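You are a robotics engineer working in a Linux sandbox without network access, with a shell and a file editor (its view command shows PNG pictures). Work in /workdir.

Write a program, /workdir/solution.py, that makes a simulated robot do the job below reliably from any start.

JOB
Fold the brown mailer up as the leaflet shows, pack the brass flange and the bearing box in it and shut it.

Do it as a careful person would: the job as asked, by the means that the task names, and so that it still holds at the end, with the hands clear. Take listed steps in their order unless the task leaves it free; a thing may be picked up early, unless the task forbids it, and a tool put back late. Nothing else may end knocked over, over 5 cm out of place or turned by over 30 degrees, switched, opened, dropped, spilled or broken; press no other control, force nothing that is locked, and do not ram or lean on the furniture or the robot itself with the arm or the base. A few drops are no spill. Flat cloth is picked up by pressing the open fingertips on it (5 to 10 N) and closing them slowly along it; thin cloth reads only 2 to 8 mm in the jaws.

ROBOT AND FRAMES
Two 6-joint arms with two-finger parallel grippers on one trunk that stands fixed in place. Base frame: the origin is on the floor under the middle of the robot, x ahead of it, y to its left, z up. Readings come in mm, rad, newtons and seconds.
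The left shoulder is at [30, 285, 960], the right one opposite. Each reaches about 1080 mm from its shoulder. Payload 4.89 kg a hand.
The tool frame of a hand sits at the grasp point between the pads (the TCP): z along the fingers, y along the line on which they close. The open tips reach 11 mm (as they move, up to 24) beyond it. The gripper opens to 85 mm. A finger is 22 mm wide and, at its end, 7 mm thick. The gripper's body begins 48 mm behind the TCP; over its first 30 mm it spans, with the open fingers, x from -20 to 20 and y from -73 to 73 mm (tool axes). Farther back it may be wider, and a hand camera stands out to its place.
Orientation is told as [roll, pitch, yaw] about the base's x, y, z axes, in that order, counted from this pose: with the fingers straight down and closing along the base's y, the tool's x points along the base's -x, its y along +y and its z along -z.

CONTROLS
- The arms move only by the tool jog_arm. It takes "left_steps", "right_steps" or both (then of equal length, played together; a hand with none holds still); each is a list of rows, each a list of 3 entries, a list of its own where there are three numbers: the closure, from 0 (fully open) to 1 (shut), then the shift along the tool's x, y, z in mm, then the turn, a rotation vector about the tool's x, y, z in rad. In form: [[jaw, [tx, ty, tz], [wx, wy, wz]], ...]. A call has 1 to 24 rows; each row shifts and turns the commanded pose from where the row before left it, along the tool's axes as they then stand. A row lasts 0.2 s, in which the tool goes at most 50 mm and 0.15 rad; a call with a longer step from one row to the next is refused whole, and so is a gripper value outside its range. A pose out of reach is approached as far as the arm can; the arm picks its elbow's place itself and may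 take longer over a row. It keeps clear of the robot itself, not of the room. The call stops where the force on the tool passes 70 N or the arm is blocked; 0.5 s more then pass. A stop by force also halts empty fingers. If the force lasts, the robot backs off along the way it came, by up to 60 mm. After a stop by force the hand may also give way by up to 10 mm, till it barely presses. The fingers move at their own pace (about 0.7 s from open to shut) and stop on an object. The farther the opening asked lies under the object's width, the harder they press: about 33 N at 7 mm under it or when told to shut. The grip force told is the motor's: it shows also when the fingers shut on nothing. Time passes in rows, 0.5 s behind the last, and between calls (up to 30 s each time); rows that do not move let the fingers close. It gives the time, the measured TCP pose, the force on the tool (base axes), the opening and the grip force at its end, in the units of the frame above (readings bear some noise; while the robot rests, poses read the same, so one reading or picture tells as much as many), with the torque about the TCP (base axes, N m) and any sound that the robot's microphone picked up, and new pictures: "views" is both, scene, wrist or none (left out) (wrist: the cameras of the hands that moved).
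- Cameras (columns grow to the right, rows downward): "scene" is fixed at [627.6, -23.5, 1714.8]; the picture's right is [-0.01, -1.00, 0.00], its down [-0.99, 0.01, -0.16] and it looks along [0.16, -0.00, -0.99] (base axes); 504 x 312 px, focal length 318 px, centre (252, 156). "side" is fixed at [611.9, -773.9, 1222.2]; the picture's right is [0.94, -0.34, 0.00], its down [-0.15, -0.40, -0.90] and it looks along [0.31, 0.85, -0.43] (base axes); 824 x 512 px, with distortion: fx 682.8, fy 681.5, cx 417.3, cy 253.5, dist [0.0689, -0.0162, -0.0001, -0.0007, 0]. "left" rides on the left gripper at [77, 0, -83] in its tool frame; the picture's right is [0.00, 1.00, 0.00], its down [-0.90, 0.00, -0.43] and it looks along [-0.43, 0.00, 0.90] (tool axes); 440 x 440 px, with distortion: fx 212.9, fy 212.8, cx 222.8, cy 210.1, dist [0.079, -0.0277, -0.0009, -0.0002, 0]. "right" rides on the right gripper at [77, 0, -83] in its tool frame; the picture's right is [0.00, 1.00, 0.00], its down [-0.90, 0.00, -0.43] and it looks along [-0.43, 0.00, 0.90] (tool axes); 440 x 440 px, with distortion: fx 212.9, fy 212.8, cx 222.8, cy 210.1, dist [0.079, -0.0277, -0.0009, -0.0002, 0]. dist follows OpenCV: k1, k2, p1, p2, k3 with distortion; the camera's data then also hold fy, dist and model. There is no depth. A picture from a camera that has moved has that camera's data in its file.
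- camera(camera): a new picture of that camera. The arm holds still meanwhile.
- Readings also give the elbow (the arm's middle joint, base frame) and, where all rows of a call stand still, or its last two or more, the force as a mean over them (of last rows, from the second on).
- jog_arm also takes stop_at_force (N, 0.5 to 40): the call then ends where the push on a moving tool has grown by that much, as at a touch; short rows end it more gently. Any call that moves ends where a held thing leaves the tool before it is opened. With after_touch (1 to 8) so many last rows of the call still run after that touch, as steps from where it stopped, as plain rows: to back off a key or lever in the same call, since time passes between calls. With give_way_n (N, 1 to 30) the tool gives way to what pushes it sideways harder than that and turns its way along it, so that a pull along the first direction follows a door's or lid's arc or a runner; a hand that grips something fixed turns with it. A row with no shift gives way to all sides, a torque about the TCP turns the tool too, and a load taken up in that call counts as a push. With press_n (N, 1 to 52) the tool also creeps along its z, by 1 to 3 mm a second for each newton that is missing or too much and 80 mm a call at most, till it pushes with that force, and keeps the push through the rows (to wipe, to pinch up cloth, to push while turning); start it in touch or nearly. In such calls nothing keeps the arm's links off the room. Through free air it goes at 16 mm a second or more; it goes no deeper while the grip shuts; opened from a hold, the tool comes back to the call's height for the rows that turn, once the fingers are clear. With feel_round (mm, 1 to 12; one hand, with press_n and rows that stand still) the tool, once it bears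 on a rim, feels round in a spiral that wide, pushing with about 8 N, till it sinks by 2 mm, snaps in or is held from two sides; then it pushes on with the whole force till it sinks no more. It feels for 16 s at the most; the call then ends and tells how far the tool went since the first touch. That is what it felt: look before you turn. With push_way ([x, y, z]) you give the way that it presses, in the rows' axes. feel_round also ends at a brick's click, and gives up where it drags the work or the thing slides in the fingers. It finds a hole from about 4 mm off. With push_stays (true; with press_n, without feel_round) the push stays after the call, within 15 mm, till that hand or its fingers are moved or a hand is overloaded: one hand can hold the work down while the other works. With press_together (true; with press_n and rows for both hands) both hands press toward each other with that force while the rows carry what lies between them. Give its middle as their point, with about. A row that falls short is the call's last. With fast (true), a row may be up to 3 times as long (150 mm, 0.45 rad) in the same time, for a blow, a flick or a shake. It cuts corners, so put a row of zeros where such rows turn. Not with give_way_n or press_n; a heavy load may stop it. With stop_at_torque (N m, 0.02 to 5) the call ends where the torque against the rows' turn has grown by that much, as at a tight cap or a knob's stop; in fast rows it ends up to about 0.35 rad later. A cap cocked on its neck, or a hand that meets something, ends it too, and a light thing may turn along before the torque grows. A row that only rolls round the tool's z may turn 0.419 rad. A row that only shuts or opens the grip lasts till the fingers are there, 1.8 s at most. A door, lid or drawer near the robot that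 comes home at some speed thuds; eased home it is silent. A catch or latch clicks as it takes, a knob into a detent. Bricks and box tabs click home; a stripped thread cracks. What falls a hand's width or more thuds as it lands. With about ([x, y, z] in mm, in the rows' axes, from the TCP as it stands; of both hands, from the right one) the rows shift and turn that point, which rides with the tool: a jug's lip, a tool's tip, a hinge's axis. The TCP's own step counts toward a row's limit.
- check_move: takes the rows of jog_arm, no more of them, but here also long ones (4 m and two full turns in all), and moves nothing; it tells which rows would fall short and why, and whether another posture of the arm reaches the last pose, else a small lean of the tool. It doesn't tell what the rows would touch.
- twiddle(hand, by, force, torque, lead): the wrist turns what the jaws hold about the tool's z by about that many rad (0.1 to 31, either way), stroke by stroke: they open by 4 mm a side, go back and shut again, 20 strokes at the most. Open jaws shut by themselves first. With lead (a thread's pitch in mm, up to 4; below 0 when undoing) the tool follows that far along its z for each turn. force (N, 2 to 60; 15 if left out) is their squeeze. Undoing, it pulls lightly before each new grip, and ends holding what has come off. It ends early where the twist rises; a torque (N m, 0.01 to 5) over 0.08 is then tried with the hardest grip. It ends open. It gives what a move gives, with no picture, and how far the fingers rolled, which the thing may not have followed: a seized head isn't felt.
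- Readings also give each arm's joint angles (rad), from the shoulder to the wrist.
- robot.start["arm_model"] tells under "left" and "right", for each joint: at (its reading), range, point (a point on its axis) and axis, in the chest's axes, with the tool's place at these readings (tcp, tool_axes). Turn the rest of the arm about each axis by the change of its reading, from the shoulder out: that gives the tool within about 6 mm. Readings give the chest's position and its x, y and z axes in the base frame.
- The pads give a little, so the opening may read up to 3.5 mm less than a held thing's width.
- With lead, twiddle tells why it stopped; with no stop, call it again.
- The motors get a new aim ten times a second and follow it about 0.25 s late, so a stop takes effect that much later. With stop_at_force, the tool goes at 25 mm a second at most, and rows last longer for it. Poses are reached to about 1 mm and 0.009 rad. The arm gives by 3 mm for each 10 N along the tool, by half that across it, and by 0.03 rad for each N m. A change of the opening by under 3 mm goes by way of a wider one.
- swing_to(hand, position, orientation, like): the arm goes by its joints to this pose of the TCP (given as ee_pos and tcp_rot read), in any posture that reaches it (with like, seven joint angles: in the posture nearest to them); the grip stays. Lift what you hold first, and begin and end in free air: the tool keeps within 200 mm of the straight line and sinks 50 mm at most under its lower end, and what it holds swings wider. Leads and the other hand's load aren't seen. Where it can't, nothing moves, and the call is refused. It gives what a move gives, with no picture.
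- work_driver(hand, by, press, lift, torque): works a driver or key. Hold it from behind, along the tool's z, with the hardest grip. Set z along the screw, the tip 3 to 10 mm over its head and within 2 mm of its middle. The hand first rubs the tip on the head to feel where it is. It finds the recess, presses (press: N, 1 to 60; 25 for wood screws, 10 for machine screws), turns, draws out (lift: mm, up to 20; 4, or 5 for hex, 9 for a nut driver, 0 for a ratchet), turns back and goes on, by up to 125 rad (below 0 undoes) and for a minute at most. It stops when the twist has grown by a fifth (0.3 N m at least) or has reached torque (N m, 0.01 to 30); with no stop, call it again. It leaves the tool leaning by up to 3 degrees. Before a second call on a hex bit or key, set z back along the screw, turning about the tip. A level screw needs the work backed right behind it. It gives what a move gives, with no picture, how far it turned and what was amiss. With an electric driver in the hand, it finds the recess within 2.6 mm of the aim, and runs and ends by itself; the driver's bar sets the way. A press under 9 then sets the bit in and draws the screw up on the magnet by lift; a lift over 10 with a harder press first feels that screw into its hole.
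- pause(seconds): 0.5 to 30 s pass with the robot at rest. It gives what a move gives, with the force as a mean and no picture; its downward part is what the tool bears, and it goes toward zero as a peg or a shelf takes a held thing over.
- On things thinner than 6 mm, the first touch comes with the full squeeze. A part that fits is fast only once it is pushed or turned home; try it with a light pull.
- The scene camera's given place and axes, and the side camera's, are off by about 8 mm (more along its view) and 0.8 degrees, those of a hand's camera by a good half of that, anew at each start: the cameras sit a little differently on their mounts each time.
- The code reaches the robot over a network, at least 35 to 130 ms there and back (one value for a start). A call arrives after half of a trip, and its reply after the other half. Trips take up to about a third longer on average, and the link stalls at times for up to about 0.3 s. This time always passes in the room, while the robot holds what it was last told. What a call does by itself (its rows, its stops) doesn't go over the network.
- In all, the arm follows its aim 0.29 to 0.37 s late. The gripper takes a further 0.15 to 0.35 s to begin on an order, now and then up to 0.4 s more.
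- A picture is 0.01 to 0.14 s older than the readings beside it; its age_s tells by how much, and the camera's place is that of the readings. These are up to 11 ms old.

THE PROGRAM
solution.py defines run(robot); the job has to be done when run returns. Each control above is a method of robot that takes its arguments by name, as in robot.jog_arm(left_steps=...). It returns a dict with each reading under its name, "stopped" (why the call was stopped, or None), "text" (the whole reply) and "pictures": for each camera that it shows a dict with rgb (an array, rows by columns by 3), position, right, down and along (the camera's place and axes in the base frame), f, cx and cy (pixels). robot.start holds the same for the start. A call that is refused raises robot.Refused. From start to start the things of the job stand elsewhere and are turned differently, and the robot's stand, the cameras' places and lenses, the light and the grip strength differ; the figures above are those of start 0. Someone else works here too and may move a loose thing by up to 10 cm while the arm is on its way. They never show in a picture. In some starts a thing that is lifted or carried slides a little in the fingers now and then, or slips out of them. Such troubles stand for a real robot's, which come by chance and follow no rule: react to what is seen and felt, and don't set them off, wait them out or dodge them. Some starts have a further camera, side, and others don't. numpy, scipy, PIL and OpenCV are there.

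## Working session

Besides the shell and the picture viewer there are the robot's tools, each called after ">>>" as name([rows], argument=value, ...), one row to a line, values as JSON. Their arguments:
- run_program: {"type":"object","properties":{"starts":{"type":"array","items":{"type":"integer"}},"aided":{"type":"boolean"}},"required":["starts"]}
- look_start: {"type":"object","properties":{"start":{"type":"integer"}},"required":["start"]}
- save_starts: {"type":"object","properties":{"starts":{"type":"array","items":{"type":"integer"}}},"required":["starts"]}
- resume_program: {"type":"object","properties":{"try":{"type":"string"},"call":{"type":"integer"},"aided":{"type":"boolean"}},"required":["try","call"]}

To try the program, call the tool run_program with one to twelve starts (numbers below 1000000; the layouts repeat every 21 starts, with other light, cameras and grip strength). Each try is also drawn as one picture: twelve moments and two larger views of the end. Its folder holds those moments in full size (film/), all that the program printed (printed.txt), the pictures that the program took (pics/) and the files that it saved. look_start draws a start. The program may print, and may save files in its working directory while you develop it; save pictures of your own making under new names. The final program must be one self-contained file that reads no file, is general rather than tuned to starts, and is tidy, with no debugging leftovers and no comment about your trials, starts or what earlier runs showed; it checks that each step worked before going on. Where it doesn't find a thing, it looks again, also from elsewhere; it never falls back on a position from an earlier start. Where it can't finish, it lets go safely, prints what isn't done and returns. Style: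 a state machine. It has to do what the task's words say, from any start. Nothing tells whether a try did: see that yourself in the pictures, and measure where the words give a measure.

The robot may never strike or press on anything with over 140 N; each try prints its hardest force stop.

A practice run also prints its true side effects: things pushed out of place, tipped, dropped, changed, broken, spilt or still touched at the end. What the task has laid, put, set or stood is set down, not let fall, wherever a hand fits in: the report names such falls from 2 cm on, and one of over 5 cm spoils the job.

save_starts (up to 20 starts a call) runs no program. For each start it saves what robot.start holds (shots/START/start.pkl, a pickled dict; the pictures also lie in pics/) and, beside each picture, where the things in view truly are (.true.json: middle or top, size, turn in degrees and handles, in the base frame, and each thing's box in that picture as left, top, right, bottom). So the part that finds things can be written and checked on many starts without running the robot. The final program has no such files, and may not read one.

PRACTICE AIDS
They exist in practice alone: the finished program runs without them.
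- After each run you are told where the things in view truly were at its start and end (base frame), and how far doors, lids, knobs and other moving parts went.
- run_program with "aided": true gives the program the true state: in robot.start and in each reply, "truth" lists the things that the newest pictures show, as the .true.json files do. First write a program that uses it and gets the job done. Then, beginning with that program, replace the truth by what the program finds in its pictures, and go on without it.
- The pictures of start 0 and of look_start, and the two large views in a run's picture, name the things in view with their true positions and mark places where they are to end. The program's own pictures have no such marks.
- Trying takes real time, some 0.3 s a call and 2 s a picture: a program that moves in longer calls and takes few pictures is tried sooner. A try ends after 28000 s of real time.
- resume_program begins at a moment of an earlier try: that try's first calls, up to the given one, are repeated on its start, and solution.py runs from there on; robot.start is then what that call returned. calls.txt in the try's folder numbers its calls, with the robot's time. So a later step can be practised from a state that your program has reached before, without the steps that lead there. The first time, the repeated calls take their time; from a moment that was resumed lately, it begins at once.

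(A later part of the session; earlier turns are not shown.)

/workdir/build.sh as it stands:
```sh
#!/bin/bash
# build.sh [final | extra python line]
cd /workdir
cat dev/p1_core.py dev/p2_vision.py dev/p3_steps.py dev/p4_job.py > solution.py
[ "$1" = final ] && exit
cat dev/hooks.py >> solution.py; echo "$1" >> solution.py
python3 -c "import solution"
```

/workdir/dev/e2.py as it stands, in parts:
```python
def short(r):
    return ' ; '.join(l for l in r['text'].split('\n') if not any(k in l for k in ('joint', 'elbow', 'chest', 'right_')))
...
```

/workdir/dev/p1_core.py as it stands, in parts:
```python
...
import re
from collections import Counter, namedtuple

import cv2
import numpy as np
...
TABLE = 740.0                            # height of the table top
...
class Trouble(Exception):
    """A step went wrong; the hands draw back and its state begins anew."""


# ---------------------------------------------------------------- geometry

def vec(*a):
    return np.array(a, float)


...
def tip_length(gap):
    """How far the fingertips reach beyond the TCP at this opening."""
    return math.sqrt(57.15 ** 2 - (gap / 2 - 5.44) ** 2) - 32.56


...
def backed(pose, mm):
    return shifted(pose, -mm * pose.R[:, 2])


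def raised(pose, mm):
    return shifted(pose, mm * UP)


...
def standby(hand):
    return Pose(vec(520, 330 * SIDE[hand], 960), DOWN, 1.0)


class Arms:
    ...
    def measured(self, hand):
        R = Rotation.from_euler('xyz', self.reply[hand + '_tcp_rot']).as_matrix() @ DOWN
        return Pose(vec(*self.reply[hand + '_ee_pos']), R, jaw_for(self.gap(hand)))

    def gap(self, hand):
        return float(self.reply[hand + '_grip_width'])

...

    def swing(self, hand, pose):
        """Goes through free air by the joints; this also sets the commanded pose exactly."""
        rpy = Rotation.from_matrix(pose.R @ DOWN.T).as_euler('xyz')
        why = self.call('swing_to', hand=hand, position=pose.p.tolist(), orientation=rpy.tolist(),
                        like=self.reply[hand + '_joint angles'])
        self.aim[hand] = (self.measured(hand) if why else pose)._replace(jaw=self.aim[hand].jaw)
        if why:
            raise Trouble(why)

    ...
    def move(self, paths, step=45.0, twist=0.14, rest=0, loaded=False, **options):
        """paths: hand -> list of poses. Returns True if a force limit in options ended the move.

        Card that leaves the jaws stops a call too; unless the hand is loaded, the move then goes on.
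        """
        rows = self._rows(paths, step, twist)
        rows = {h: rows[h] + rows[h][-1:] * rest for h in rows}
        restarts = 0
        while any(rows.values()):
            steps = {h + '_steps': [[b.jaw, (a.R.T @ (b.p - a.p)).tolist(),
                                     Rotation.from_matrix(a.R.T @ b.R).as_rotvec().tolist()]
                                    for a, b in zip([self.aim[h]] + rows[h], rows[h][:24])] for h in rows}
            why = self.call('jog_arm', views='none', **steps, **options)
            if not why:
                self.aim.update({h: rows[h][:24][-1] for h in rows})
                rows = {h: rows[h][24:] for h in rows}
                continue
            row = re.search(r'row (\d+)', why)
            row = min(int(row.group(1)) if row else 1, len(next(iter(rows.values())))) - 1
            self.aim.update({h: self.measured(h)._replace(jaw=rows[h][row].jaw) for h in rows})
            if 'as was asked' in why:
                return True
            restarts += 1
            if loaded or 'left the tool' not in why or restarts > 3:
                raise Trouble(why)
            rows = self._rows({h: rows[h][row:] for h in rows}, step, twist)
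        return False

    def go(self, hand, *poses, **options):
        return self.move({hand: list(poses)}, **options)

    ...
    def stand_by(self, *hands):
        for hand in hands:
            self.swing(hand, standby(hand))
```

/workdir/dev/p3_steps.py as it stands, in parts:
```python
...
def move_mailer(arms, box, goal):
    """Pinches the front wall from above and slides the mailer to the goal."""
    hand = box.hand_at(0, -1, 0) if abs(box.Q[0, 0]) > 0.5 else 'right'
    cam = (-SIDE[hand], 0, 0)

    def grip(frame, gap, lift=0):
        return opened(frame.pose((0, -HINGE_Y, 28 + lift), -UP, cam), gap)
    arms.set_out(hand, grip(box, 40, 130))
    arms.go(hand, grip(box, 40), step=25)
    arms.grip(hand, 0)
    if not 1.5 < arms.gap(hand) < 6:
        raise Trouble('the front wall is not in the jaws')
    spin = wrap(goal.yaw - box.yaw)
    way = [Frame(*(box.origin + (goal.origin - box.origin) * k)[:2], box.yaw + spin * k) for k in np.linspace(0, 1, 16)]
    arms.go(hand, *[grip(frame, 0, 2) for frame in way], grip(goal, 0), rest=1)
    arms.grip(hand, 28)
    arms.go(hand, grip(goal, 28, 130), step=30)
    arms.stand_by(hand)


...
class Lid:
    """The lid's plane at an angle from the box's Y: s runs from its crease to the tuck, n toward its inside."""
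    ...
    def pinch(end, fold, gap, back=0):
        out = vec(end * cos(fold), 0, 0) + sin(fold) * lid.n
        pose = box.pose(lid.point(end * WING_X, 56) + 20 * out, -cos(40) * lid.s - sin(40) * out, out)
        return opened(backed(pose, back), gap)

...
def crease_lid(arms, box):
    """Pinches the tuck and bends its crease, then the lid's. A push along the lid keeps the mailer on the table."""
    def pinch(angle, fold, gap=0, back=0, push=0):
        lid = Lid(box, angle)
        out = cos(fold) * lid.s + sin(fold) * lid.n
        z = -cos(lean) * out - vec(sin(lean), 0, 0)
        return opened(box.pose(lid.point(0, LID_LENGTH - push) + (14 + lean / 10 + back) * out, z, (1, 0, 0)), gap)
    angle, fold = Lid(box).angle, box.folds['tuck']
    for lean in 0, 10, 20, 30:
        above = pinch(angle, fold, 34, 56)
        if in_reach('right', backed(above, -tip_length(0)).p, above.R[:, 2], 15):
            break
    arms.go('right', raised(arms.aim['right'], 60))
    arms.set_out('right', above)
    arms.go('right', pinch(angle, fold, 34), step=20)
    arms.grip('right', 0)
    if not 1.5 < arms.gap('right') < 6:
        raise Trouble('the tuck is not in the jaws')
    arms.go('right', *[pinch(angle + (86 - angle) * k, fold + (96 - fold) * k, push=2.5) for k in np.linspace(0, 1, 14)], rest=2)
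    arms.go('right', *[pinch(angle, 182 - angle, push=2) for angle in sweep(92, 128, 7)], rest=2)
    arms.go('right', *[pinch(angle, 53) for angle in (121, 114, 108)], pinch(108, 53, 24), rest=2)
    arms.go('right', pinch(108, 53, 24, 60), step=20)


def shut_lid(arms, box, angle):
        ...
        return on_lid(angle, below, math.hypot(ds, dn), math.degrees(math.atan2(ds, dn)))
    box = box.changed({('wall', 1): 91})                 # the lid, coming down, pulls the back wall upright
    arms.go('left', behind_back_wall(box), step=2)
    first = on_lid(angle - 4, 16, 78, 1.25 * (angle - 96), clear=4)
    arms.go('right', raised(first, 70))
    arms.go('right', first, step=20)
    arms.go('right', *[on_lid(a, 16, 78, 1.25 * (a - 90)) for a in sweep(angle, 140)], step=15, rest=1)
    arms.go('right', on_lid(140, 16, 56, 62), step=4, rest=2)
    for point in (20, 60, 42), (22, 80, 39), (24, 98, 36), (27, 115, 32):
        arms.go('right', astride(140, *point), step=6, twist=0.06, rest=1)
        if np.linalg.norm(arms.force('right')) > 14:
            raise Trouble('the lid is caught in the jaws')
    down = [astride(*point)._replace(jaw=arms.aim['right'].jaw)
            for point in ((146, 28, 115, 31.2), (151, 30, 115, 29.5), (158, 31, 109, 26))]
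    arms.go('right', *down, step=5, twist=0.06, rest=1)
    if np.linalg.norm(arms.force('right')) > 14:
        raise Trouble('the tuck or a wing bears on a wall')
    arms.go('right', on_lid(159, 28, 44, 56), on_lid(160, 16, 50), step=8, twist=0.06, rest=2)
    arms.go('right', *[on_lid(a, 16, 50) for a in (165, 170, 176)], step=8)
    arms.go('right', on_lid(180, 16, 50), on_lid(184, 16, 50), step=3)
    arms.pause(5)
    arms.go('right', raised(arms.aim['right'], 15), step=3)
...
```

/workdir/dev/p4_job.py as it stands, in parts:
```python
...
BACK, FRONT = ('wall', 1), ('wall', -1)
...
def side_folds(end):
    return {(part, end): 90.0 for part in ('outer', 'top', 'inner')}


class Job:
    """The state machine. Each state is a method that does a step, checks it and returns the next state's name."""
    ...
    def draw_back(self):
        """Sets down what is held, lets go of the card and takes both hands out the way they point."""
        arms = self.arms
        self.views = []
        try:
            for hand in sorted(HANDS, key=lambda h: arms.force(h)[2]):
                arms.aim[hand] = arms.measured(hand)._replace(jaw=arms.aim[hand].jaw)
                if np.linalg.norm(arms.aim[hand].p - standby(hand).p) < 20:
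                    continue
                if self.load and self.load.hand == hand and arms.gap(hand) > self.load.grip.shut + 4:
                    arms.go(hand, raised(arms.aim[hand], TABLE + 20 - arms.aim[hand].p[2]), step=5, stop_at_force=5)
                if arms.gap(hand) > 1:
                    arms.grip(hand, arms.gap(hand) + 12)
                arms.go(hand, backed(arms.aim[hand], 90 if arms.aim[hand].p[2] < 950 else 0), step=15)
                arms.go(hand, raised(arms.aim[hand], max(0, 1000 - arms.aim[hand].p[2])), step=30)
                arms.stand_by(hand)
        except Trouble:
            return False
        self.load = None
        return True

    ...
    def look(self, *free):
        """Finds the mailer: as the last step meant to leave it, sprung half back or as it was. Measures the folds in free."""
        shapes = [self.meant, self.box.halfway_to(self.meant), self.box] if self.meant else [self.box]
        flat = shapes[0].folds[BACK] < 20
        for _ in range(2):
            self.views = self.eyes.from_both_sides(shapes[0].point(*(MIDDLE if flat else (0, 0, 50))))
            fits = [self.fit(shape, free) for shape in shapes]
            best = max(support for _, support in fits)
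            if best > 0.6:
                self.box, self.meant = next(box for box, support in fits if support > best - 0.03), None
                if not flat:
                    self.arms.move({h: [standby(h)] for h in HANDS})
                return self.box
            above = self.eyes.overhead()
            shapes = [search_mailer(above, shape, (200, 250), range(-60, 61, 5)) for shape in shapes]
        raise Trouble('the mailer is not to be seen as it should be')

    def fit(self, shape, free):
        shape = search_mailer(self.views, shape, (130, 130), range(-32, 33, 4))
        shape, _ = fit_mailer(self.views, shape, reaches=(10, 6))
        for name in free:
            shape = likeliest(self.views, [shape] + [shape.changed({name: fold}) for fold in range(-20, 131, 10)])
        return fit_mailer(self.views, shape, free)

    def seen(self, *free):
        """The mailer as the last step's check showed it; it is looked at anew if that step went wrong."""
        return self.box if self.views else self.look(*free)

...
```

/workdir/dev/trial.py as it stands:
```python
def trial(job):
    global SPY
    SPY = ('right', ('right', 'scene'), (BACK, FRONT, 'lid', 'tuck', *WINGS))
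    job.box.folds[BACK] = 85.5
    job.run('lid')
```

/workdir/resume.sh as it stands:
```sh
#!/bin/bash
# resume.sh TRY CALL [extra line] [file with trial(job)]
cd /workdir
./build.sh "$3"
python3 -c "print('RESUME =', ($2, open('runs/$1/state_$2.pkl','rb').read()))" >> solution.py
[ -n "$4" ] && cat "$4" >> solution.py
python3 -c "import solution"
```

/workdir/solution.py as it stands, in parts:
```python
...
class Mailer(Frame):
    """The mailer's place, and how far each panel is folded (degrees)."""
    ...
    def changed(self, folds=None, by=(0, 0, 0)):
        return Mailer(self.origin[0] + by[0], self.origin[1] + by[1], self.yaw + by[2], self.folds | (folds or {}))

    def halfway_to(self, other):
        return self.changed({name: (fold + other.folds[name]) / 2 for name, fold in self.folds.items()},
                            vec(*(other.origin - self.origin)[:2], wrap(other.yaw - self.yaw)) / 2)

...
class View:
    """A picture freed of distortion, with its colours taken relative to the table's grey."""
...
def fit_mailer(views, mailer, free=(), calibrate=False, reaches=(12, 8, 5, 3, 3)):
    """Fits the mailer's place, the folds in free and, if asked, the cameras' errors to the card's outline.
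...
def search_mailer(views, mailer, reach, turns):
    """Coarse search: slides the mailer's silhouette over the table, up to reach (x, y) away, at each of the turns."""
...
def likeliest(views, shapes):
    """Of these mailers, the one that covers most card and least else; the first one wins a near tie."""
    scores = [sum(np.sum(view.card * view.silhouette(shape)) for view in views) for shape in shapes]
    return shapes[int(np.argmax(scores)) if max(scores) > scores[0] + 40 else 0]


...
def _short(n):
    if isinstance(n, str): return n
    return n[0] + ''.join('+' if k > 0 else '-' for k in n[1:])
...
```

```bash
cd /workdir && d=$(ls -d runs/0* | tail -1); echo $d; cat $d/log.txt | cut -c1-200; grep -v swing $d/loud.txt | tail -42 | cut -c1-130
```

```text
runs/049_start16
lid c366
  look c373 t=661 [ 59.6 -30.2] -90.5 q=0.90 err=[-0.4  0.8] -0.5 lid=-2/-1 tuck=-1/1 | ear+-=89
    pause 439 [ 0.   0.1 -0.1] [-0.5 -0.8  4.3]
  look c457 t=732 [ 54.1 -28. ] -90.4 q=0.90 err=[-0.9  2. ] -0.4 lid=92/91 tuck=90/88 | ear--=90 ear+-=90 ear-+=90 ear++=89
390 jog_a r p=[664.4 -30.5 903.2] g=2.9 F=[-0.7  1.8  5.4]
      [638. -30.] -90.0 wall+=85 wall-=89 lid=1 tuck=96 wing+=97 wing-=95
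393 jog_a r p=[593.3 -29.9 882.3] g=2.9 F=[-4.4 -0.5  8.9]
      [638. -30.] -91.0 wall+=87 wall-=89 lid=39 tuck=57 wing+=97 wing-=95
396 jog_a r p=[628.  -30.9 911.3] g=24.1 F=[ 0.  -0.2 -0.1]
      [638. -30.] -91.0 wall+=86 wall-=89 lid=19 tuck=50 wing+=97 wing-=95
399 jog_a r p=[571.3 -29.7 931.6] g=24.1 F=[-0.6  0.7  0. ]
      [638. -30.] -91.0 wall+=86 wall-=89 lid=18 tuck=49 wing+=97 wing-=95
402 jog_a l p=[710.5  18.9 803.4] g=0.0 F=[ 1.   1.  -0.1]
403 jog_a r p=[637.6 -30.3 973.6] g=78.0 F=[ 0.6  0.6 -0.7]
      [634. -29.] -89.0 wall+=86 wall-=89 lid=17 tuck=49 wing+=97 wing-=95
406 jog_a r p=[637.5 -30.1 901.9] g=78.0 F=[-0.5 -0.8 -0.8]
      [634. -29.] -89.0 wall+=86 wall-=89 lid=17 tuck=49 wing+=97 wing-=95
409 jog_a r p=[588.  -29.5 880.9] g=79.1 F=[0.8 1.8 1.1]
      [633. -29.] -89.0 wall+=91 wall-=89 lid=46 tuck=48 wing+=97 wing-=95
412 jog_a r p=[600.4 -30.1 883.8] g=55.9 F=[-0.1  0.5  1.8]
      [627. -29.] -90.0 wall+=91 wall-=89 lid=43 tuck=53 wing+=96 wing-=95
415 jog_a r p=[598.7 -30.4 875.6] g=55.9 F=[-0.4  0.1  1.4]
      [627. -29.] -90.0 wall+=91 wall-=89 lid=45 tuck=73 wing+=96 wing-=95
418 jog_a r p=[599.1 -29.5 870.4] g=50.6 F=[-1.6  0.8  1.9]
      [630. -29.] -90.0 wall+=91 wall-=89 lid=46 tuck=89 wing+=96 wing-=95
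421 jog_a r p=[601.9 -30.2 867.9] g=42.9 F=[-2.2  0.6  2.7]
      [638. -30.] -90.0 wall+=91 wall-=89 lid=48 tuck=95 wing+=96 wing-=95
424 jog_a r p=[607.1 -30.1 867.4] g=35.4 F=[-1.6 -1.6  3.9]
      [638. -30.] -90.0 wall+=91 wall-=89 lid=47 tuck=112 wing+=96 wing-=95
427 jog_a r p=[595.6 -29.5 844.1] g=34.6 F=[-3.9  0.   4.5]
      [638. -30.] -90.0 wall+=91 wall-=89 lid=65 tuck=106 wing+=96 wing-=95
430 jog_a r p=[584.  -29.6 854. ] g=50.7 F=[0.8 0.2 1.1]
      [633. -30.] -90.0 wall+=91 wall-=89 lid=66 tuck=104 wing+=96 wing-=95
433 jog_a r p=[577.8 -30.5 829.6] g=50.7 F=[0.3 0.2 0.4]
      [633. -30.] -90.0 wall+=91 wall-=89 lid=84 tuck=95 wing+=96 wing-=95
436 jog_a r p=[577.5 -29.5 818.7] g=50.7 F=[-0.9 -1.   3.7]
      [633. -30.] -90.0 wall+=91 wall-=89 lid=91 tuck=88 wing+=96 wing-=95
439 pause r p=[577.6 -29.5 818.7] g=50.7 F=[-0.5 -0.8  4.3]
      [633. -30.] -90.0 wall+=91 wall-=89 lid=91 tuck=88 wing+=96 wing-=95
442 jog_a r p=[578.2 -29.7 832.1] g=50.5 F=[-0.3  0.1  0.4]
      [633. -30.] -90.0 wall+=91 wall-=89 lid=91 tuck=88 wing+=96 wing-=95
445 jog_a r p=[577.5 -28.5 932.1] g=50.5 F=[ 0.1  0.3 -0.4]
      [633. -30.] -90.0 wall+=91 wall-=89 lid=91 tuck=88 wing+=96 wing-=95
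449 jog_a l p=[768.9 123.  867.1] g=0.0 F=[-0.8 -1.   0.3]
455 jog_a l p=[521.4 328.8 959.6] g=0.0 F=[ 0.  -0.5  0.3] | r p=[ 520.3 -330.3  961.8] g=0.0 F=[-0.1  0.   0.1]
      [633. -30.] -90.0 wall+=91 wall-=89 lid=91 tuck=88 wing+=96 wing-=95
```

```bash
cd /workdir && sed -i 's/(24, 98, 36), (27, 115, 32)/(24, 100, 36), (28, 120, 32)/; s/((146, 28, 115, 31.2), (151, 30, 115, 29.5), (158, 31, 109, 26))/((146, 29, 120, 31.2), (151, 31, 120, 29.5), (158, 31, 110, 26))/' dev/p3_steps.py && ./resume.sh 047_start16 400 "" dev/trial.py
```

```text
(no output)
```

>>> resume_program(try="047_start16", call=400, aided=true)

```text
start 16: the program ran to its end; ended at 927 s after 212 calls; force stops 0; side effects: none; picture: runs/050_start16/film.png
truly, at the start (base frame, mm): brown mailer middle [803.0, 0.0, 741.0], turned 154.0 degrees; brass flange middle [641.0, -332.0, 748.0], turned 114.0 degrees; brown mailer inside top [801.0, -4.0, 743.0], turned 154.0 degrees; bearing box middle [647.0, 249.0, 749.0], turned -79.0 degrees; brown mailer tuck flap middle [696.0, -219.0, 741.0], turned to -0.0 degrees (shut 90.0, open 0.0); brown mailer lid middle [731.0, -149.0, 741.0], turned to -0.0 degrees (shut 90.0, open 0.0); brown mailer right lid wing middle [642.0, -106.0, 741.0], turned to 0.0 degrees (shut 90.0, open 0.0); brown mailer left lid wing middle [819.0, -193.0, 741.0], turned to 0.0 degrees (shut 90.0, open 0.0); brown mailer back wall middle [766.0, -76.0, 741.0], turned to -0.0 degrees (shut 90.0, open 0.0); brown mailer right inner wall middle [638.0, 80.0, 741.0], turned to 0.0 degrees (shut 90.0, open 0.0); brown mailer right back ear middle [669.0, -27.0, 741.0], turned to 0.0 degrees (shut 90.0, open 0.0); brown mailer right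 wall top middle [667.0, 66.0, 741.0], turned to 0.0 degrees (shut 90.0, open 0.0); brown mailer left back ear middle [865.0, -122.0, 741.0], turned to 0.0 degrees (shut 90.0, open 0.0); brown mailer right front ear middle [741.0, 121.0, 741.0], turned to -0.0 degrees (shut 90.0, open 0.0); brown mailer right outer wall middle [697.0, 51.0, 741.0], turned to -0.0 degrees (shut 90.0, open 0.0); brown mailer left outer wall middle [909.0, -52.0, 741.0], turned to -0.0 degrees (shut 90.0, open 0.0)
truly, at the end (base frame, mm): brown mailer middle [648.0, -32.0, 741.0], turned -90.0 degrees; brass flange middle [648.0, -59.0, 751.0], turned 105.0 degrees; brown mailer inside top [652.0, -32.0, 743.0], turned -90.0 degrees; bearing box middle [644.0, 8.0, 752.0], turned -90.0 degrees; brown mailer right lid wing middle [659.0, -107.0, 839.0], turned to 96.4 degrees (shut 90.0, open 0.0); brown mailer right wall top middle [648.0, -118.0, 801.0], turned to 89.3 degrees (shut 90.0, open 0.0); brown mailer right front ear middle [615.0, -118.0, 772.0], turned to 89.4 degrees (shut 90.0, open 0.0); brown mailer right outer wall middle [648.0, -121.0, 771.0], turned to 89.5 degrees (shut 90.0, open 0.0); brown mailer right inner wall middle [648.0, -114.0, 772.0], turned to 90.0 degrees (shut 90.0, open 0.0); brown mailer tuck flap middle [631.0, -32.0, 901.0], turned to 49.1 degrees (shut 90.0, open 0.0); brown mailer left lid wing middle [660.0, 43.0, 839.0], turned to 94.9 degrees (shut 90.0, open 0.0); brown mailer left wall top middle [649.0, 53.0, 801.0], turned to 88.2 degrees (shut 90.0, open 0.0); brown mailer left front ear middle [615.0, 53.0, 772.0], turned to 89.4 degrees (shut 90.0, open 0.0); brown mailer lid middle [679.0, -33.0, 848.0], turned to 25.6 degrees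 (shut 90.0, open 0.0); brown mailer left outer wall middle [649.0, 56.0, 771.0], turned to 89.5 degrees (shut 90.0, open 0.0); brown mailer front wall middle [591.0, -32.0, 771.0], turned to 84.2 degrees (shut 90.0, open 0.0)
truly, parts that move: brown mailer tuck flap turns from 90 (shut) to 0 (open) degrees: -0 at the start, -0.1 to 105.5 on the way, 49.1 at the end; brown mailer lid turns from 90 (shut) to 0 (open) degrees: -0 at the start, -3.8 to 87.4 on the way, 25.6 at the end; brown mailer right lid wing turns from 90 (shut) to 0 (open) degrees: 0 at the start, 0 to 96.8 on the way, 96.4 at the end; brown mailer left lid wing turns from 90 (shut) to 0 (open) degrees: 0 at the start, 0 to 95.2 on the way, 94.9 at the end; brown mailer back wall turns from 90 (shut) to 0 (open) degrees: -0 at the start, -0 to 91.3 on the way, 90.5 at the end; brown mailer right inner wall turns from 90 (shut) to 0 (open) degrees: 0 at the start, 0 to 90 on the way, 90 at the end; brown mailer right back ear turns from 90 (shut) to 0 (open) degrees: 0 at the start, 0 to 0 on the way, 0 at the end; brown mailer right wall top turns from 90 (shut) to 0 (open) degrees: 0 at the start, 0 to 89.6 on the way, 89.3 at the end
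lid: the tuck or a wing bears on a wall
lid: the mailer is not to be seen as it should be
lid: the mailer is not to be seen as it should be
lid: the mailer is not to be seen as it should be
lid: the mailer is not to be seen as it should be
lid: the mailer is not to be seen as it should be
Not finished: gave up at "lid"; this step and those after it are not done.
```

```bash
cd /workdir && d=$(ls -d runs/0* | tail -1); echo $d; cat $d/log.txt | cut -c1-200; grep -v swing $d/loud.txt | tail -52 | cut -c1-130
```

```text
runs/050_start16
lid c401
  look c408 t=727 [ 59.8 -31.1] -90.6 q=0.68 err=[-1.2  0.9] 0.4 lid=61/53 tuck=28/31 | ear--=89 ear+-=90 ear-+=89
    438 right hand out of reach, approached as far as the arm can: row 7 (row 7: joint 4 at its end (1 is at the shoulder); shor
    444 right hand out of reach, approached as far as the arm can: row 6 (row 6: joint 4 at its end (1 is at the shoulder); shor
  TROUBLE 464 the tuck or a wing bears on a wall [-50.   74.7  64.5] [  0.8 -12.5  97.3]
lid c477
  TROUBLE 491 the mailer is not to be seen as it should be [-527.8 -312.8  260. ] [ 471.8 -302.5  259.8]
lid c504
  TROUBLE 518 the mailer is not to be seen as it should be [-528.5 -313.5  259.8] [ 472.1 -302.8  259.9]
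lid c531
  TROUBLE 545 the mailer is not to be seen as it should be [-528.2 -313.3  259.6] [ 471.8 -302.8  259.9]
lid c558
  TROUBLE 572 the mailer is not to be seen as it should be [-528.2 -313.5  259.6] [ 472.7 -302.8  259.7]
lid c585
  TROUBLE 599 the mailer is not to be seen as it should be [-528.1 -313.7  259.9] [ 471.8 -302.7  259.3]
459 jog_a l p=[710.8  18.  804.3] g=0.0 F=[ 3.2 -0.3  0.1] | r p=[629.7 -31.9 858.3] g=53.9 F=[-4.  -0.9  4. ]
      [638. -33.] -90.0 wall+=91 wall-=84 lid=34 tuck=93 wing+=96 wing-=95
462 jog_a l p=[713.   18.2 804.5] g=0.0 F=[11.1 -1.1  0.2] | r p=[625.3 -31.7 837.3] g=54.6 F=[-13.1  -2.   17. ]
      [639. -33.] -90.0 wall+=91 wall-=84 lid=48 tuck=94 wing+=96 wing-=95
465 jog_a l p=[739.7  88.9 852.2] g=0.0 F=[0.7 0.  0.2] | r p=[628.8 -31.3 833.4] g=54.6 F=[-3.8  0.   7.2]
466 jog_a l p=[740.5  89.  999.2] g=0.0 F=[-0.3 -0.3 -0.6] | r p=[628.9 -31.3 833.4] g=54.6 F=[-3.2  0.8  6.5]
468 jog_a r p=[628.9 -31.3 833.8] g=66.9 F=[-0.1 -0.1  1. ]
      [649. -32.] -90.0 wall+=90 wall-=84 lid=46 tuck=68 wing+=96 wing-=95
471 jog_a r p=[561.4 -32.7 891. ] g=66.9 F=[0.6 0.4 0.2]
      [648. -32.] -90.0 wall+=90 wall-=84 lid=26 tuck=49 wing+=96 wing-=95
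474 jog_a r p=[562.6 -33.  999. ] g=66.9 F=[-0.7  0.6 -0.1]
      [648. -32.] -90.0 wall+=90 wall-=84 lid=26 tuck=49 wing+=96 wing-=95
492 jog_a r p=[ 330.3 -499.6  999.9] g=79.0 F=[0.1 0.2 0.1]
      [648. -32.] -90.0 wall+=90 wall-=84 lid=26 tuck=49 wing+=96 wing-=95
495 jog_a r p=[ 330.3 -499.6  999.9] g=79.0 F=[ 0.1 -0.1 -0.1]
      [648. -32.] -90.0 wall+=90 wall-=84 lid=26 tuck=49 wing+=96 wing-=95
498 jog_a r p=[ 330.3 -499.6  999.9] g=79.0 F=[-0.8 -0.1 -0.2]
      [648. -32.] -90.0 wall+=90 wall-=84 lid=26 tuck=49 wing+=96 wing-=95
502 jog_a l p=[330.2 500.2 999.9] g=0.0 F=[-0.1  0.  -0.1]
503 jog_a l p=[330.2 500.3 999.9] g=0.0 F=[-0.2  0.7  0.1]
519 jog_a l p=[329.7 500.8 999.8] g=0.0 F=[-0.2 -0.2 -0.2]
520 jog_a l p=[329.7 500.8 999.8] g=0.0 F=[ 0.   0.1 -0.3]
522 jog_a r p=[ 330.1 -500.4 1000. ] g=85.4 F=[ 0.  -0.3 -0. ]
      [648. -32.] -90.0 wall+=90 wall-=84 lid=26 tuck=49 wing+=96 wing-=95
525 jog_a r p=[ 330.1 -500.4 1000. ] g=85.4 F=[-0.1  0.1 -0.1]
      [648. -32.] -90.0 wall+=90 wall-=84 lid=26 tuck=49 wing+=96 wing-=95
528 jog_a r p=[ 330.1 -500.3 1000. ] g=85.4 F=[0.1 0.4 0.1]
      [648. -32.] -90.0 wall+=90 wall-=84 lid=26 tuck=49 wing+=96 wing-=95
546 jog_a l p=[329.9 500.4 999.6] g=0.0 F=[-0.1  0.  -0.2]
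547 jog_a l p=[329.9 500.4 999.6] g=0.0 F=[0.2 0.  0.6]
549 jog_a r p=[ 330.1 -499.9 1000. ] g=85.4 F=[ 0.1 -0.  -0.1]
      [648. -32.] -90.0 wall+=90 wall-=84 lid=26 tuck=49 wing+=96 wing-=95
552 jog_a r p=[ 330.1 -499.9 1000. ] g=85.4 F=[ 0.1 -0.2 -0.2]
      [648. -32.] -90.0 wall+=90 wall-=84 lid=26 tuck=49 wing+=96 wing-=95
555 jog_a r p=[ 330.1 -499.9 1000. ] g=85.4 F=[-0.1  0.3  0.2]
      [648. -32.] -90.0 wall+=90 wall-=84 lid=26 tuck=49 wing+=96 wing-=95
573 jog_a l p=[329.8 500.4 999.6] g=0.0 F=[ 0.2 -0.1  0.2]
574 jog_a l p=[329.8 500.4 999.6] g=0.0 F=[0.3 0.4 0.1]
576 jog_a r p=[ 330.3 -500.5  999.8] g=85.4 F=[-0.1 -0.   0.1]
      [648. -32.] -90.0 wall+=90 wall-=84 lid=26 tuck=49 wing+=96 wing-=95
579 jog_a r p=[ 330.3 -500.5  999.8] g=85.4 F=[-0.1 -0.1 -0.2]
      [648. -32.] -90.0 wall+=90 wall-=84 lid=26 tuck=49 wing+=96 wing-=95
582 jog_a r p=[ 330.3 -500.5  999.8] g=85.4 F=[-0.7  0.4  0. ]
      [648. -32.] -90.0 wall+=90 wall-=84 lid=26 tuck=49 wing+=96 wing-=95
600 jog_a l p=[329.5 500.3 999.9] g=0.0 F=[0.2 0.1 0.1]
601 jog_a l p=[329.5 500.3 999.9] g=0.0 F=[ 0.1 -0.3 -0.8]
603 jog_a r p=[ 330.2 -500.   999.4] g=85.4 F=[-0.2 -0.1 -0.1]
      [648. -32.] -90.0 wall+=90 wall-=84 lid=26 tuck=49 wing+=96 wing-=95
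606 jog_a r p=[ 330.1 -500.2  999.4] g=85.4 F=[ 0.2 -0.1 -0.2]
      [648. -32.] -90.0 wall+=90 wall-=84 lid=26 tuck=49 wing+=96 wing-=95
609 jog_a r p=[ 330.2 -500.1 1000.6] g=85.4 F=[ 0.6  0.  -0.2]
      [648. -32.] -90.0 wall+=90 wall-=84 lid=26 tuck=49 wing+=96 wing-=95
```

```bash
cd /workdir && d=runs/050_start16; cat $d/log.txt | sed -n 3,4p | cut -c1-400; grep -v swing $d/loud.txt | awk '($1>=409 && $1<=459){p=1;print;next} /^  /{if(p)print;next} {p=0}' | cut -c1-150; ls $d/pics | grep png | tail -60 | head -20 | tr '\n' ' '
```

```text
    438 right hand out of reach, approached as far as the arm can: row 7 (row 7: joint 4 at its end (1 is at the shoulder); shor
    444 right hand out of reach, approached as far as the arm can: row 6 (row 6: joint 4 at its end (1 is at the shoulder); shor
410 jog_a l p=[728.1  16.3 800.1] g=0.0 F=[-0.2  0.3  0.7]
411 jog_a l p=[715.6  17.7 802.9] g=0.0 F=[0.2 0.  0.1]
412 jog_a r p=[ 520.4 -331.7 1017.6] g=0.1 F=[-0.4 -0.1 -0.2]
      [639. -32.] -91.0 wall+=91 wall-=84 lid=53 tuck=31 wing+=96 wing-=95
415 jog_a r p=[ 520.4 -331.6 1017.9] g=34.1 F=[-0.   0.   0.2]
      [639. -32.] -91.0 wall+=91 wall-=84 lid=53 tuck=31 wing+=96 wing-=95
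419 jog_a r p=[571.3 -29.4 860.8] g=34.1 F=[-0.3 -0.5  0.1]
      [639. -32.] -91.0 wall+=91 wall-=84 lid=53 tuck=38 wing+=96 wing-=95
422 jog_a r p=[571.4 -29.4 861.2] g=2.8 F=[-0.2  0.2  0.6]
      [641. -32.] -91.0 wall+=91 wall-=84 lid=55 tuck=29 wing+=96 wing-=95
425 jog_a r p=[665.6 -31.1 903.4] g=2.8 F=[-1.3  1.6  6.6]
      [643. -32.] -90.0 wall+=91 wall-=84 lid=-4 tuck=95 wing+=96 wing-=95
428 jog_a r p=[594.6 -30.6 880.6] g=2.8 F=[-1.7  0.5  2.3]
      [643. -33.] -90.0 wall+=91 wall-=84 lid=38 tuck=53 wing+=96 wing-=95
431 jog_a r p=[627.7 -31.8 912.3] g=24.1 F=[-0.2 -0.3  0.1]
      [642. -33.] -91.0 wall+=91 wall-=84 lid=18 tuck=46 wing+=96 wing-=95
434 jog_a r p=[572.2 -29.6 931.2] g=24.1 F=[-0.4  1.1  0.5]
      [642. -33.] -91.0 wall+=91 wall-=84 lid=18 tuck=46 wing+=96 wing-=95
437 jog_a l p=[710.3  17.8 804. ] g=0.0 F=[-0.1 -0.2 -0.6]
438 jog_a r p=[618.6 -30.7 959.7] g=78.1 F=[0.3 0.3 0.3]
      [638. -33.] -89.0 wall+=91 wall-=84 lid=18 tuck=46 wing+=96 wing-=95
441 jog_a r p=[643.6 -32.2 893.9] g=78.1 F=[-1.1  0.   0.3]
      [638. -33.] -89.0 wall+=91 wall-=84 lid=18 tuck=46 wing+=96 wing-=95
444 jog_a r p=[607.7 -32.  863.6] g=78.1 F=[-0.1  0.2  0.6]
      [638. -33.] -89.0 wall+=91 wall-=84 lid=37 tuck=45 wing+=96 wing-=95
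447 jog_a r p=[617.2 -32.4 872.7] g=63.0 F=[2.  1.8 7.8]
      [636. -33.] -89.0 wall+=91 wall-=84 lid=34 tuck=47 wing+=96 wing-=95
450 jog_a r p=[617.  -31.8 864.9] g=58.6 F=[-2.3 -0.1  6.8]
      [637. -33.] -90.0 wall+=91 wall-=84 lid=34 tuck=64 wing+=96 wing-=95
453 jog_a r p=[620.  -31.7 860.5] g=52.3 F=[-2.6 -0.3  5.1]
      [637. -33.] -90.0 wall+=91 wall-=84 lid=34 tuck=78 wing+=96 wing-=95
456 jog_a l p=[710.7  18.  804.4] g=0.0 F=[3.2 0.5 1. ] | r p=[622.9 -31.9 856.4] g=52.9 F=[-3.6 -0.1  5.2]
      [638. -33.] -90.0 wall+=91 wall-=84 lid=37 tuck=85 wing+=96 wing-=95
459 jog_a l p=[710.8  18.  804.3] g=0.0 F=[ 3.2 -0.3  0.1] | r p=[629.7 -31.9 858.3] g=53.9 F=[-4.  -0.9  4. ]
      [638. -33.] -90.0 wall+=91 wall-=84 lid=34 tuck=93 wing+=96 wing-=95
532_left.png 533_right.png 536_scene.png 539_left.png 540_right.png 543_scene.png 545_right.png 546_scene.png 548_right.png 549_scene.png 551_right.png 552_scene.png 559_left.png 560_right.png 563_scene.png 566_left.png 567_right.png 570_scene.png 575_right.png 576_scene.png 
```

```bash
cd /workdir && grep -c 'out of reach' runs/04[17]_start*/log.txt; grep -h -B2 'out of reach' runs/04[17]_start*/log.txt | cut -c1-170 | head -30; ls dev; cat runs/050_start16/pics/532_left.json; ls runs/050_start16/pics | head -30 | tr '\n' ' '
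```

```text
runs/041_start0/log.txt:0
runs/041_start1/log.txt:0
runs/041_start10/log.txt:0
runs/041_start15/log.txt:0
runs/041_start2/log.txt:0
runs/041_start3/log.txt:0
runs/041_start4/log.txt:0
runs/041_start5/log.txt:0
runs/041_start6/log.txt:0
runs/041_start9/log.txt:0
runs/047_start11/log.txt:0
runs/047_start12/log.txt:0
runs/047_start13/log.txt:0
runs/047_start14/log.txt:0
runs/047_start16/log.txt:0
runs/047_start17/log.txt:0
runs/047_start18/log.txt:0
runs/047_start19/log.txt:0
runs/047_start7/log.txt:0
core.py
data.py
dbg.py
e1.py
e2.py
e3.py
e4.py
e5.py
e6.py
e7.py
e8.py
fake.py
geo.py
hooks.py
kin.py
lib0.py
m1.py
m2.py
m3.py
m4.py
m5.py
m6.py
m7.py
mont.py
ortho.py
p1_core.py
p2_vision.py
p3_steps.py
p4_job.py
sol_041.py
sol_047.py
steps.py
steps2.py
t1.py
t2.py
t3.py
t4.py
trial.py
v1.py
v2.py
x1.py
x2.py
x3.py
{"position": [437.4, 131.0, 1115.9], "right": [-0.0025, 0.8954, -0.4454], "down": [0.676, 0.3298, 0.6591], "along": [0.737, -0.2993, -0.6061], "f": 212.9, "cx": 222.8, "cy": 210.1, "fy": 212.8, "dist": [0.079, -0.0277, -0.0009, -0.0002, 0], "model": "radial", "age_s": 0.096}456_left.json 456_left.png 457_right.json 457_right.png 459_right.json 459_right.png 460_scene.json 460_scene.png 465_right.json 465_right.png 466_scene.json 466_scene.png 468_right.json 468_right.png 469_scene.json 469_scene.png 472_right.json 472_right.png 473_scene.json 473_scene.png 475_right.json 475_right.png 476_scene.json 476_scene.png 478_right.json 478_right.png 479_scene.json 479_scene.png 481_right.json 481_right.png 
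```

```bash
cd /workdir && python3 - <<'E'
p='dev/p1_core.py'; s=open(p).read()
s=s.replace("from collections import Counter, namedtuple\n","from collections import Counter, namedtuple\nfrom contextlib import suppress\n")
s=s.replace('''begins anew."""

''','''begins anew."""


class OutOfReach(Trouble):
    """A move fell short."""

''',1)
s=s.replace('''    def swing(self, hand, pose):
        """Goes through free air by the joints; this also sets the commanded pose exactly."""''','''    def swing(self, hand, pose, like=None):
        """Goes through free air by the joints; this also sets the commanded pose exactly."""''')
s=s.replace("like=self.reply[hand + '_joint angles'])","like=(like or self.reply)[hand + '_joint angles'])")
s=s.replace("self.swing(hand, standby(hand))","self.swing(hand, standby(hand), like=self.robot.start)")
s=s.replace("""            if not why:
                self.aim.update({h: rows[h][:24][-1] for h in rows})
""","""            if not why:
                self.aim.update({h: rows[h][:24][-1] for h in rows})
                if 'out of reach' in self.reply['text']:
                    self.aim.update({h: self.measured(h)._replace(jaw=self.aim[h].jaw) for h in rows})
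                    raise OutOfReach('an arm fell short')
""")
open(p,'w').write(s)

p='dev/p4_job.py'; s=open(p).read()
old=s[s.index("                if self.load and self.load.hand == hand"):s.index("                arms.stand_by(hand)\n        except")]
new='''                if self.load and self.load.hand == hand and arms.gap(hand) > self.load.grip.shut + 4:
                    arms.go(hand, raised(arms.aim[hand], TABLE + 20 - arms.aim[hand].p[2]), step=5, stop_at_force=5)
                if arms.gap(hand) > 1:
                    arms.grip(hand, arms.gap(hand) + 12)
                with suppress(OutOfReach):
                    arms.go(hand, backed(arms.aim[hand], 90 if arms.aim[hand].p[2] < 950 else 0), step=15)
                    arms.go(hand, raised(arms.aim[hand], max(0, 1000 - arms.aim[hand].p[2])), step=30)
'''
s=s.replace(old,new)
old=s[s.index("    def fit(self"):s.index("    def seen(self")]
new='''    def refolded(self, shape, free):
        for name in free:
            shape = likeliest(self.views, [shape] + [shape.changed({name: fold}) for fold in range(-20, 131, 10)])
        return shape

    def fit(self, shape, free):
        shape = search_mailer(self.views, shape, (130, 130), range(-32, 33, 4))
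        shape, _ = fit_mailer(self.views, shape, reaches=(10, 6))
        return fit_mailer(self.views, self.refolded(shape, free), free)

'''
s=s.replace(old,new)
s=s.replace("fits = [self.fit(shape, free) for shape in shapes]","fits = [self.fit(shape, free) for shape in shapes + [self.refolded(self.box, free)] * bool(free)]")
open(p,'w').write(s)

p='dev/p3_steps.py'; s=open(p).read()
s=s.replace("    angle, fold = Lid(box).angle, box.folds['tuck']\n","    angle = Lid(box).angle\n    fold = min(box.folds['tuck'], 150 - angle)           # the wrist cannot come in level\n")
s=s.replace("above = pinch(angle, fold, 34, 56)","above = pinch(angle, fold, 56, 56)").replace("arms.go('right', pinch(angle, fold, 34), step=20)","arms.go('right', pinch(angle, fold, 56), step=20)")
open(p,'w').write(s)
E
cat > dev/v3.py <<'E'
"""offline look: python3 dev/v3.py TRY STATECALL leftpic rightpic 'free' 'meant folds'"""
import sys, json, pickle, time; sys.path.insert(0,'/workdir')
from solution import *
import solution as S
from PIL import Image
def load(d, n, name, errors):
    pic=json.load(open(f'{d}/pics/{n:03d}_{name}.json')); pic['rgb']=np.array(Image.open(f'{d}/pics/{n:03d}_{name}.png').convert('RGB'))
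    A=np.array([pic[k] for k in ('right','down','along')]).T; C=np.array([[0,1,0],[-0.9,0,-0.43],[-0.43,0,0.9]]).T
    R=A@np.linalg.inv(C); tip=np.array(pic['position'])+R@(vec(0,0,tip_length(0))-vec(77,0,-83))
    return View(name,pic,errors,tip)
def job_at(d, call, n):
    st=pickle.load(open(f'{d}/state_{call}.pkl','rb'))
    job=Job.__new__(Job); job.box=Mailer(*st['box']); job.meant=None
    job.views=[load(d,n,'left',st['errors']),load(d,n+1,'right',st['errors'])]
    return job
def show(job, free, meant=None):
    job.meant=meant and job.box.changed(meant)
    shapes = [job.meant, job.box.halfway_to(job.meant), job.box] if job.meant else [job.box]
    for sh in shapes+[job.refolded(job.box,free)]:
        t=time.time(); b,q=job.fit(sh,free); print(b.origin[:2], round(b.yaw,1), round(q,2), {S._short(n):round(b.folds[n]) for n in free}, round(time.time()-t,1))
    return b
E
./build.sh ""; ls runs/050_start16/pics | grep left.png | tr '\n' ' '; ls runs/047_start14/pics | grep left.png | tr '\n' ' '; python3 - <<'E'
import sys; sys.path.insert(0,'/workdir/dev')
from v3 import *
j=job_at('runs/050_start16',477,532); show(j,('lid','tuck'),{BACK:90,'lid':90,'tuck':90})
print(); j=job_at('runs/050_start16',401,456); show(j,('lid','tuck'),{BACK:90,'lid':90,'tuck':90})
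E
```

```text
456_left.png 532_left.png 539_left.png 559_left.png 566_left.png 586_left.png 593_left.png 613_left.png 620_left.png 640_left.png 647_left.png 000_left.png 011_left.png 016_left.png 020_left.png 025_left.png 065_left.png 076_left.png 086_left.png 096_left.png 133_left.png 158_left.png 173_left.png 199_left.png 224_left.png 263_left.png 270_left.png 284_left.png 291_left.png 305_left.png 312_left.png 326_left.png 333_left.png 347_left.png 354_left.png [680.1 -52.4] -127.3 0.2 {'lid': 63, 'tuck': -21} 0.3
[675.4 -48.8] -125.9 0.24 {'lid': 64, 'tuck': 20} 0.3
[674.  -47.9] -124.9 0.23 {'lid': 65, 'tuck': 28} 0.3
[648.  -31.7] -90.5 0.87 {'lid': 33, 'tuck': 46} 0.3

[637.9 -31.2] -90.7 0.93 {'lid': 56, 'tuck': 24} 0.3
[637.7 -31.1] -90.5 0.86 {'lid': 59, 'tuck': 28} 0.3
[637.9 -31.2] -90.7 0.7 {'lid': 62, 'tuck': 28} 0.3
[637.8 -31.2] -90.6 0.69 {'lid': 61, 'tuck': 28} 0.3
```

```bash
cd /workdir && python3 - <<'E'
import sys; sys.path.insert(0,'/workdir/dev')
from v3 import *
j=job_at('runs/047_start14',221,263); show(j,(),side_folds(1)|{BACK:85.5,FRONT:88})
print(); j=job_at('runs/047_start14',221,263); show(j,(('outer',1),),side_folds(1)|{BACK:85.5,FRONT:88})
print(); j=job_at('runs/047_start14',221,263); show(j,tuple(side_folds(1)),side_folds(1)|{BACK:85.5,FRONT:88})
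E
./resume.sh 047_start16 400 "" dev/trial.py
```

```text
[590.4  -5.6] -89.6 0.65 {} 0.2
[589.8  -3.1] -89.8 0.76 {} 0.2
[589.9  -5.6] -89.7 0.55 {} 0.2
[589.9  -5.6] -89.7 0.55 {} 0.2

[590.3  -6.1] -89.6 0.8 {'outer+': 52} 0.3
[589.8  -5.1] -89.7 0.9 {'outer+': 52} 0.3
[589.9  -5.8] -89.7 0.61 {'outer+': 103} 0.3
[589.9  -5.9] -89.7 0.61 {'outer+': 103} 0.3

[590.3  -5.8] -89.6 0.84 {'outer+': 52, 'top+': 56, 'inner+': 58} 0.4
[589.9  -5.3] -89.7 0.91 {'outer+': 52, 'top+': 51, 'inner+': 46} 0.4
[589.9  -5.8] -89.7 0.59 {'outer+': 98, 'top+': 9, 'inner+': 0} 0.4
[590.   -5.9] -89.7 0.6 {'outer+': 98, 'top+': 10, 'inner+': 0} 0.4
```

>>> resume_program(try="047_start16", call=400, aided=true)

```text
start 16: the program ran to its end; ended at 799 s after 92 calls; force stops 0; side effects: none; picture: runs/051_start16/film.png
truly, at the start (base frame, mm): brown mailer middle [803.0, 0.0, 741.0], turned 154.0 degrees; brass flange middle [641.0, -332.0, 748.0], turned 114.0 degrees; brown mailer inside top [801.0, -4.0, 743.0], turned 154.0 degrees; bearing box middle [647.0, 249.0, 749.0], turned -79.0 degrees; brown mailer tuck flap middle [696.0, -219.0, 741.0], turned to -0.0 degrees (shut 90.0, open 0.0); brown mailer lid middle [731.0, -149.0, 741.0], turned to -0.0 degrees (shut 90.0, open 0.0); brown mailer right lid wing middle [642.0, -106.0, 741.0], turned to 0.0 degrees (shut 90.0, open 0.0); brown mailer left lid wing middle [819.0, -193.0, 741.0], turned to 0.0 degrees (shut 90.0, open 0.0); brown mailer back wall middle [766.0, -76.0, 741.0], turned to -0.0 degrees (shut 90.0, open 0.0); brown mailer right inner wall middle [638.0, 80.0, 741.0], turned to 0.0 degrees (shut 90.0, open 0.0); brown mailer right back ear middle [669.0, -27.0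, 741.0], turned to 0.0 degrees (shut 90.0, open 0.0); brown mailer right wall top middle [667.0, 66.0, 741.0], turned to 0.0 degrees (shut 90.0, open 0.0); brown mailer left back ear middle [865.0, -122.0, 741.0], turned to 0.0 degrees (shut 90.0, open 0.0); brown mailer right front ear middle [741.0, 121.0, 741.0], turned to -0.0 degrees (shut 90.0, open 0.0); brown mailer right outer wall middle [697.0, 51.0, 741.0], turned to -0.0 degrees (shut 90.0, open 0.0); brown mailer left outer wall middle [909.0, -52.0, 741.0], turned to -0.0 degrees (shut 90.0, open 0.0)
truly, at the end (base frame, mm): brown mailer middle [632.0, -33.0, 741.0], turned -90.0 degrees; bearing box middle [628.0, 7.0, 752.0], turned -90.0 degrees; brown mailer right wall top middle [632.0, -118.0, 801.0], turned to 89.3 degrees (shut 90.0, open 0.0); brown mailer right front ear middle [598.0, -118.0, 772.0], turned to 89.4 degrees (shut 90.0, open 0.0); brown mailer right outer wall middle [632.0, -121.0, 771.0], turned to 89.5 degrees (shut 90.0, open 0.0); brown mailer right inner wall middle [632.0, -114.0, 772.0], turned to 90.0 degrees (shut 90.0, open 0.0); brown mailer right lid wing middle [633.0, -107.0, 777.0], turned to 96.4 degrees (shut 90.0, open 0.0); brown mailer left wall top middle [632.0, 52.0, 801.0], turned to 88.3 degrees (shut 90.0, open 0.0); brown mailer left front ear middle [598.0, 52.0, 772.0], turned to 89.4 degrees (shut 90.0, open 0.0); brown mailer left outer wall middle [632.0, 56.0, 771.0], turned to 89.5 degrees (shut 90.0, open 0.0); brown mailer left inner wall middle [632.0, 49.0, 772.0], turned to 91.0 degrees (shut 90.0, open 0.0); brown mailer left lid wing middle [633.0, 42.0, 777.0], turned to 94.8 degrees (shut 90.0, open 0.0); brown mailer lid middle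 [632.0, -33.0, 798.0], turned to 91.7 degrees (shut 90.0, open 0.0); brown mailer front wall middle [575.0, -33.0, 771.0], turned to 83.9 degrees (shut 90.0, open 0.0); brown mailer tuck flap middle [580.0, -33.0, 770.0], turned to 87.7 degrees (shut 90.0, open 0.0); brown mailer back wall middle [685.0, -33.0, 771.0], turned to 90.9 degrees (shut 90.0, open 0.0)
truly, parts that move: brown mailer tuck flap turns from 90 (shut) to 0 (open) degrees: -0 at the start, -0 to 113.8 on the way, 87.7 at the end; brown mailer lid turns from 90 (shut) to 0 (open) degrees: -0 at the start, -3.8 to 91.7 on the way, 91.7 at the end; brown mailer right lid wing turns from 90 (shut) to 0 (open) degrees: 0 at the start, 0 to 96.5 on the way, 96.4 at the end; brown mailer left lid wing turns from 90 (shut) to 0 (open) degrees: 0 at the start, 0 to 95 on the way, 94.8 at the end; brown mailer back wall turns from 90 (shut) to 0 (open) degrees: -0 at the start, -0 to 91.3 on the way, 90.9 at the end; brown mailer right inner wall turns from 90 (shut) to 0 (open) degrees: 0 at the start, 0 to 90 on the way, 90 at the end; brown mailer right back ear turns from 90 (shut) to 0 (open) degrees: 0 at the start, 0 to 0 on the way, 0 at the end; brown mailer right wall top turns from 90 (shut) to 0 (open) degrees: 0 at the start, 0 to 89.4 on the way, 89.3 at the end
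The mailer is folded, packed and shut.
```

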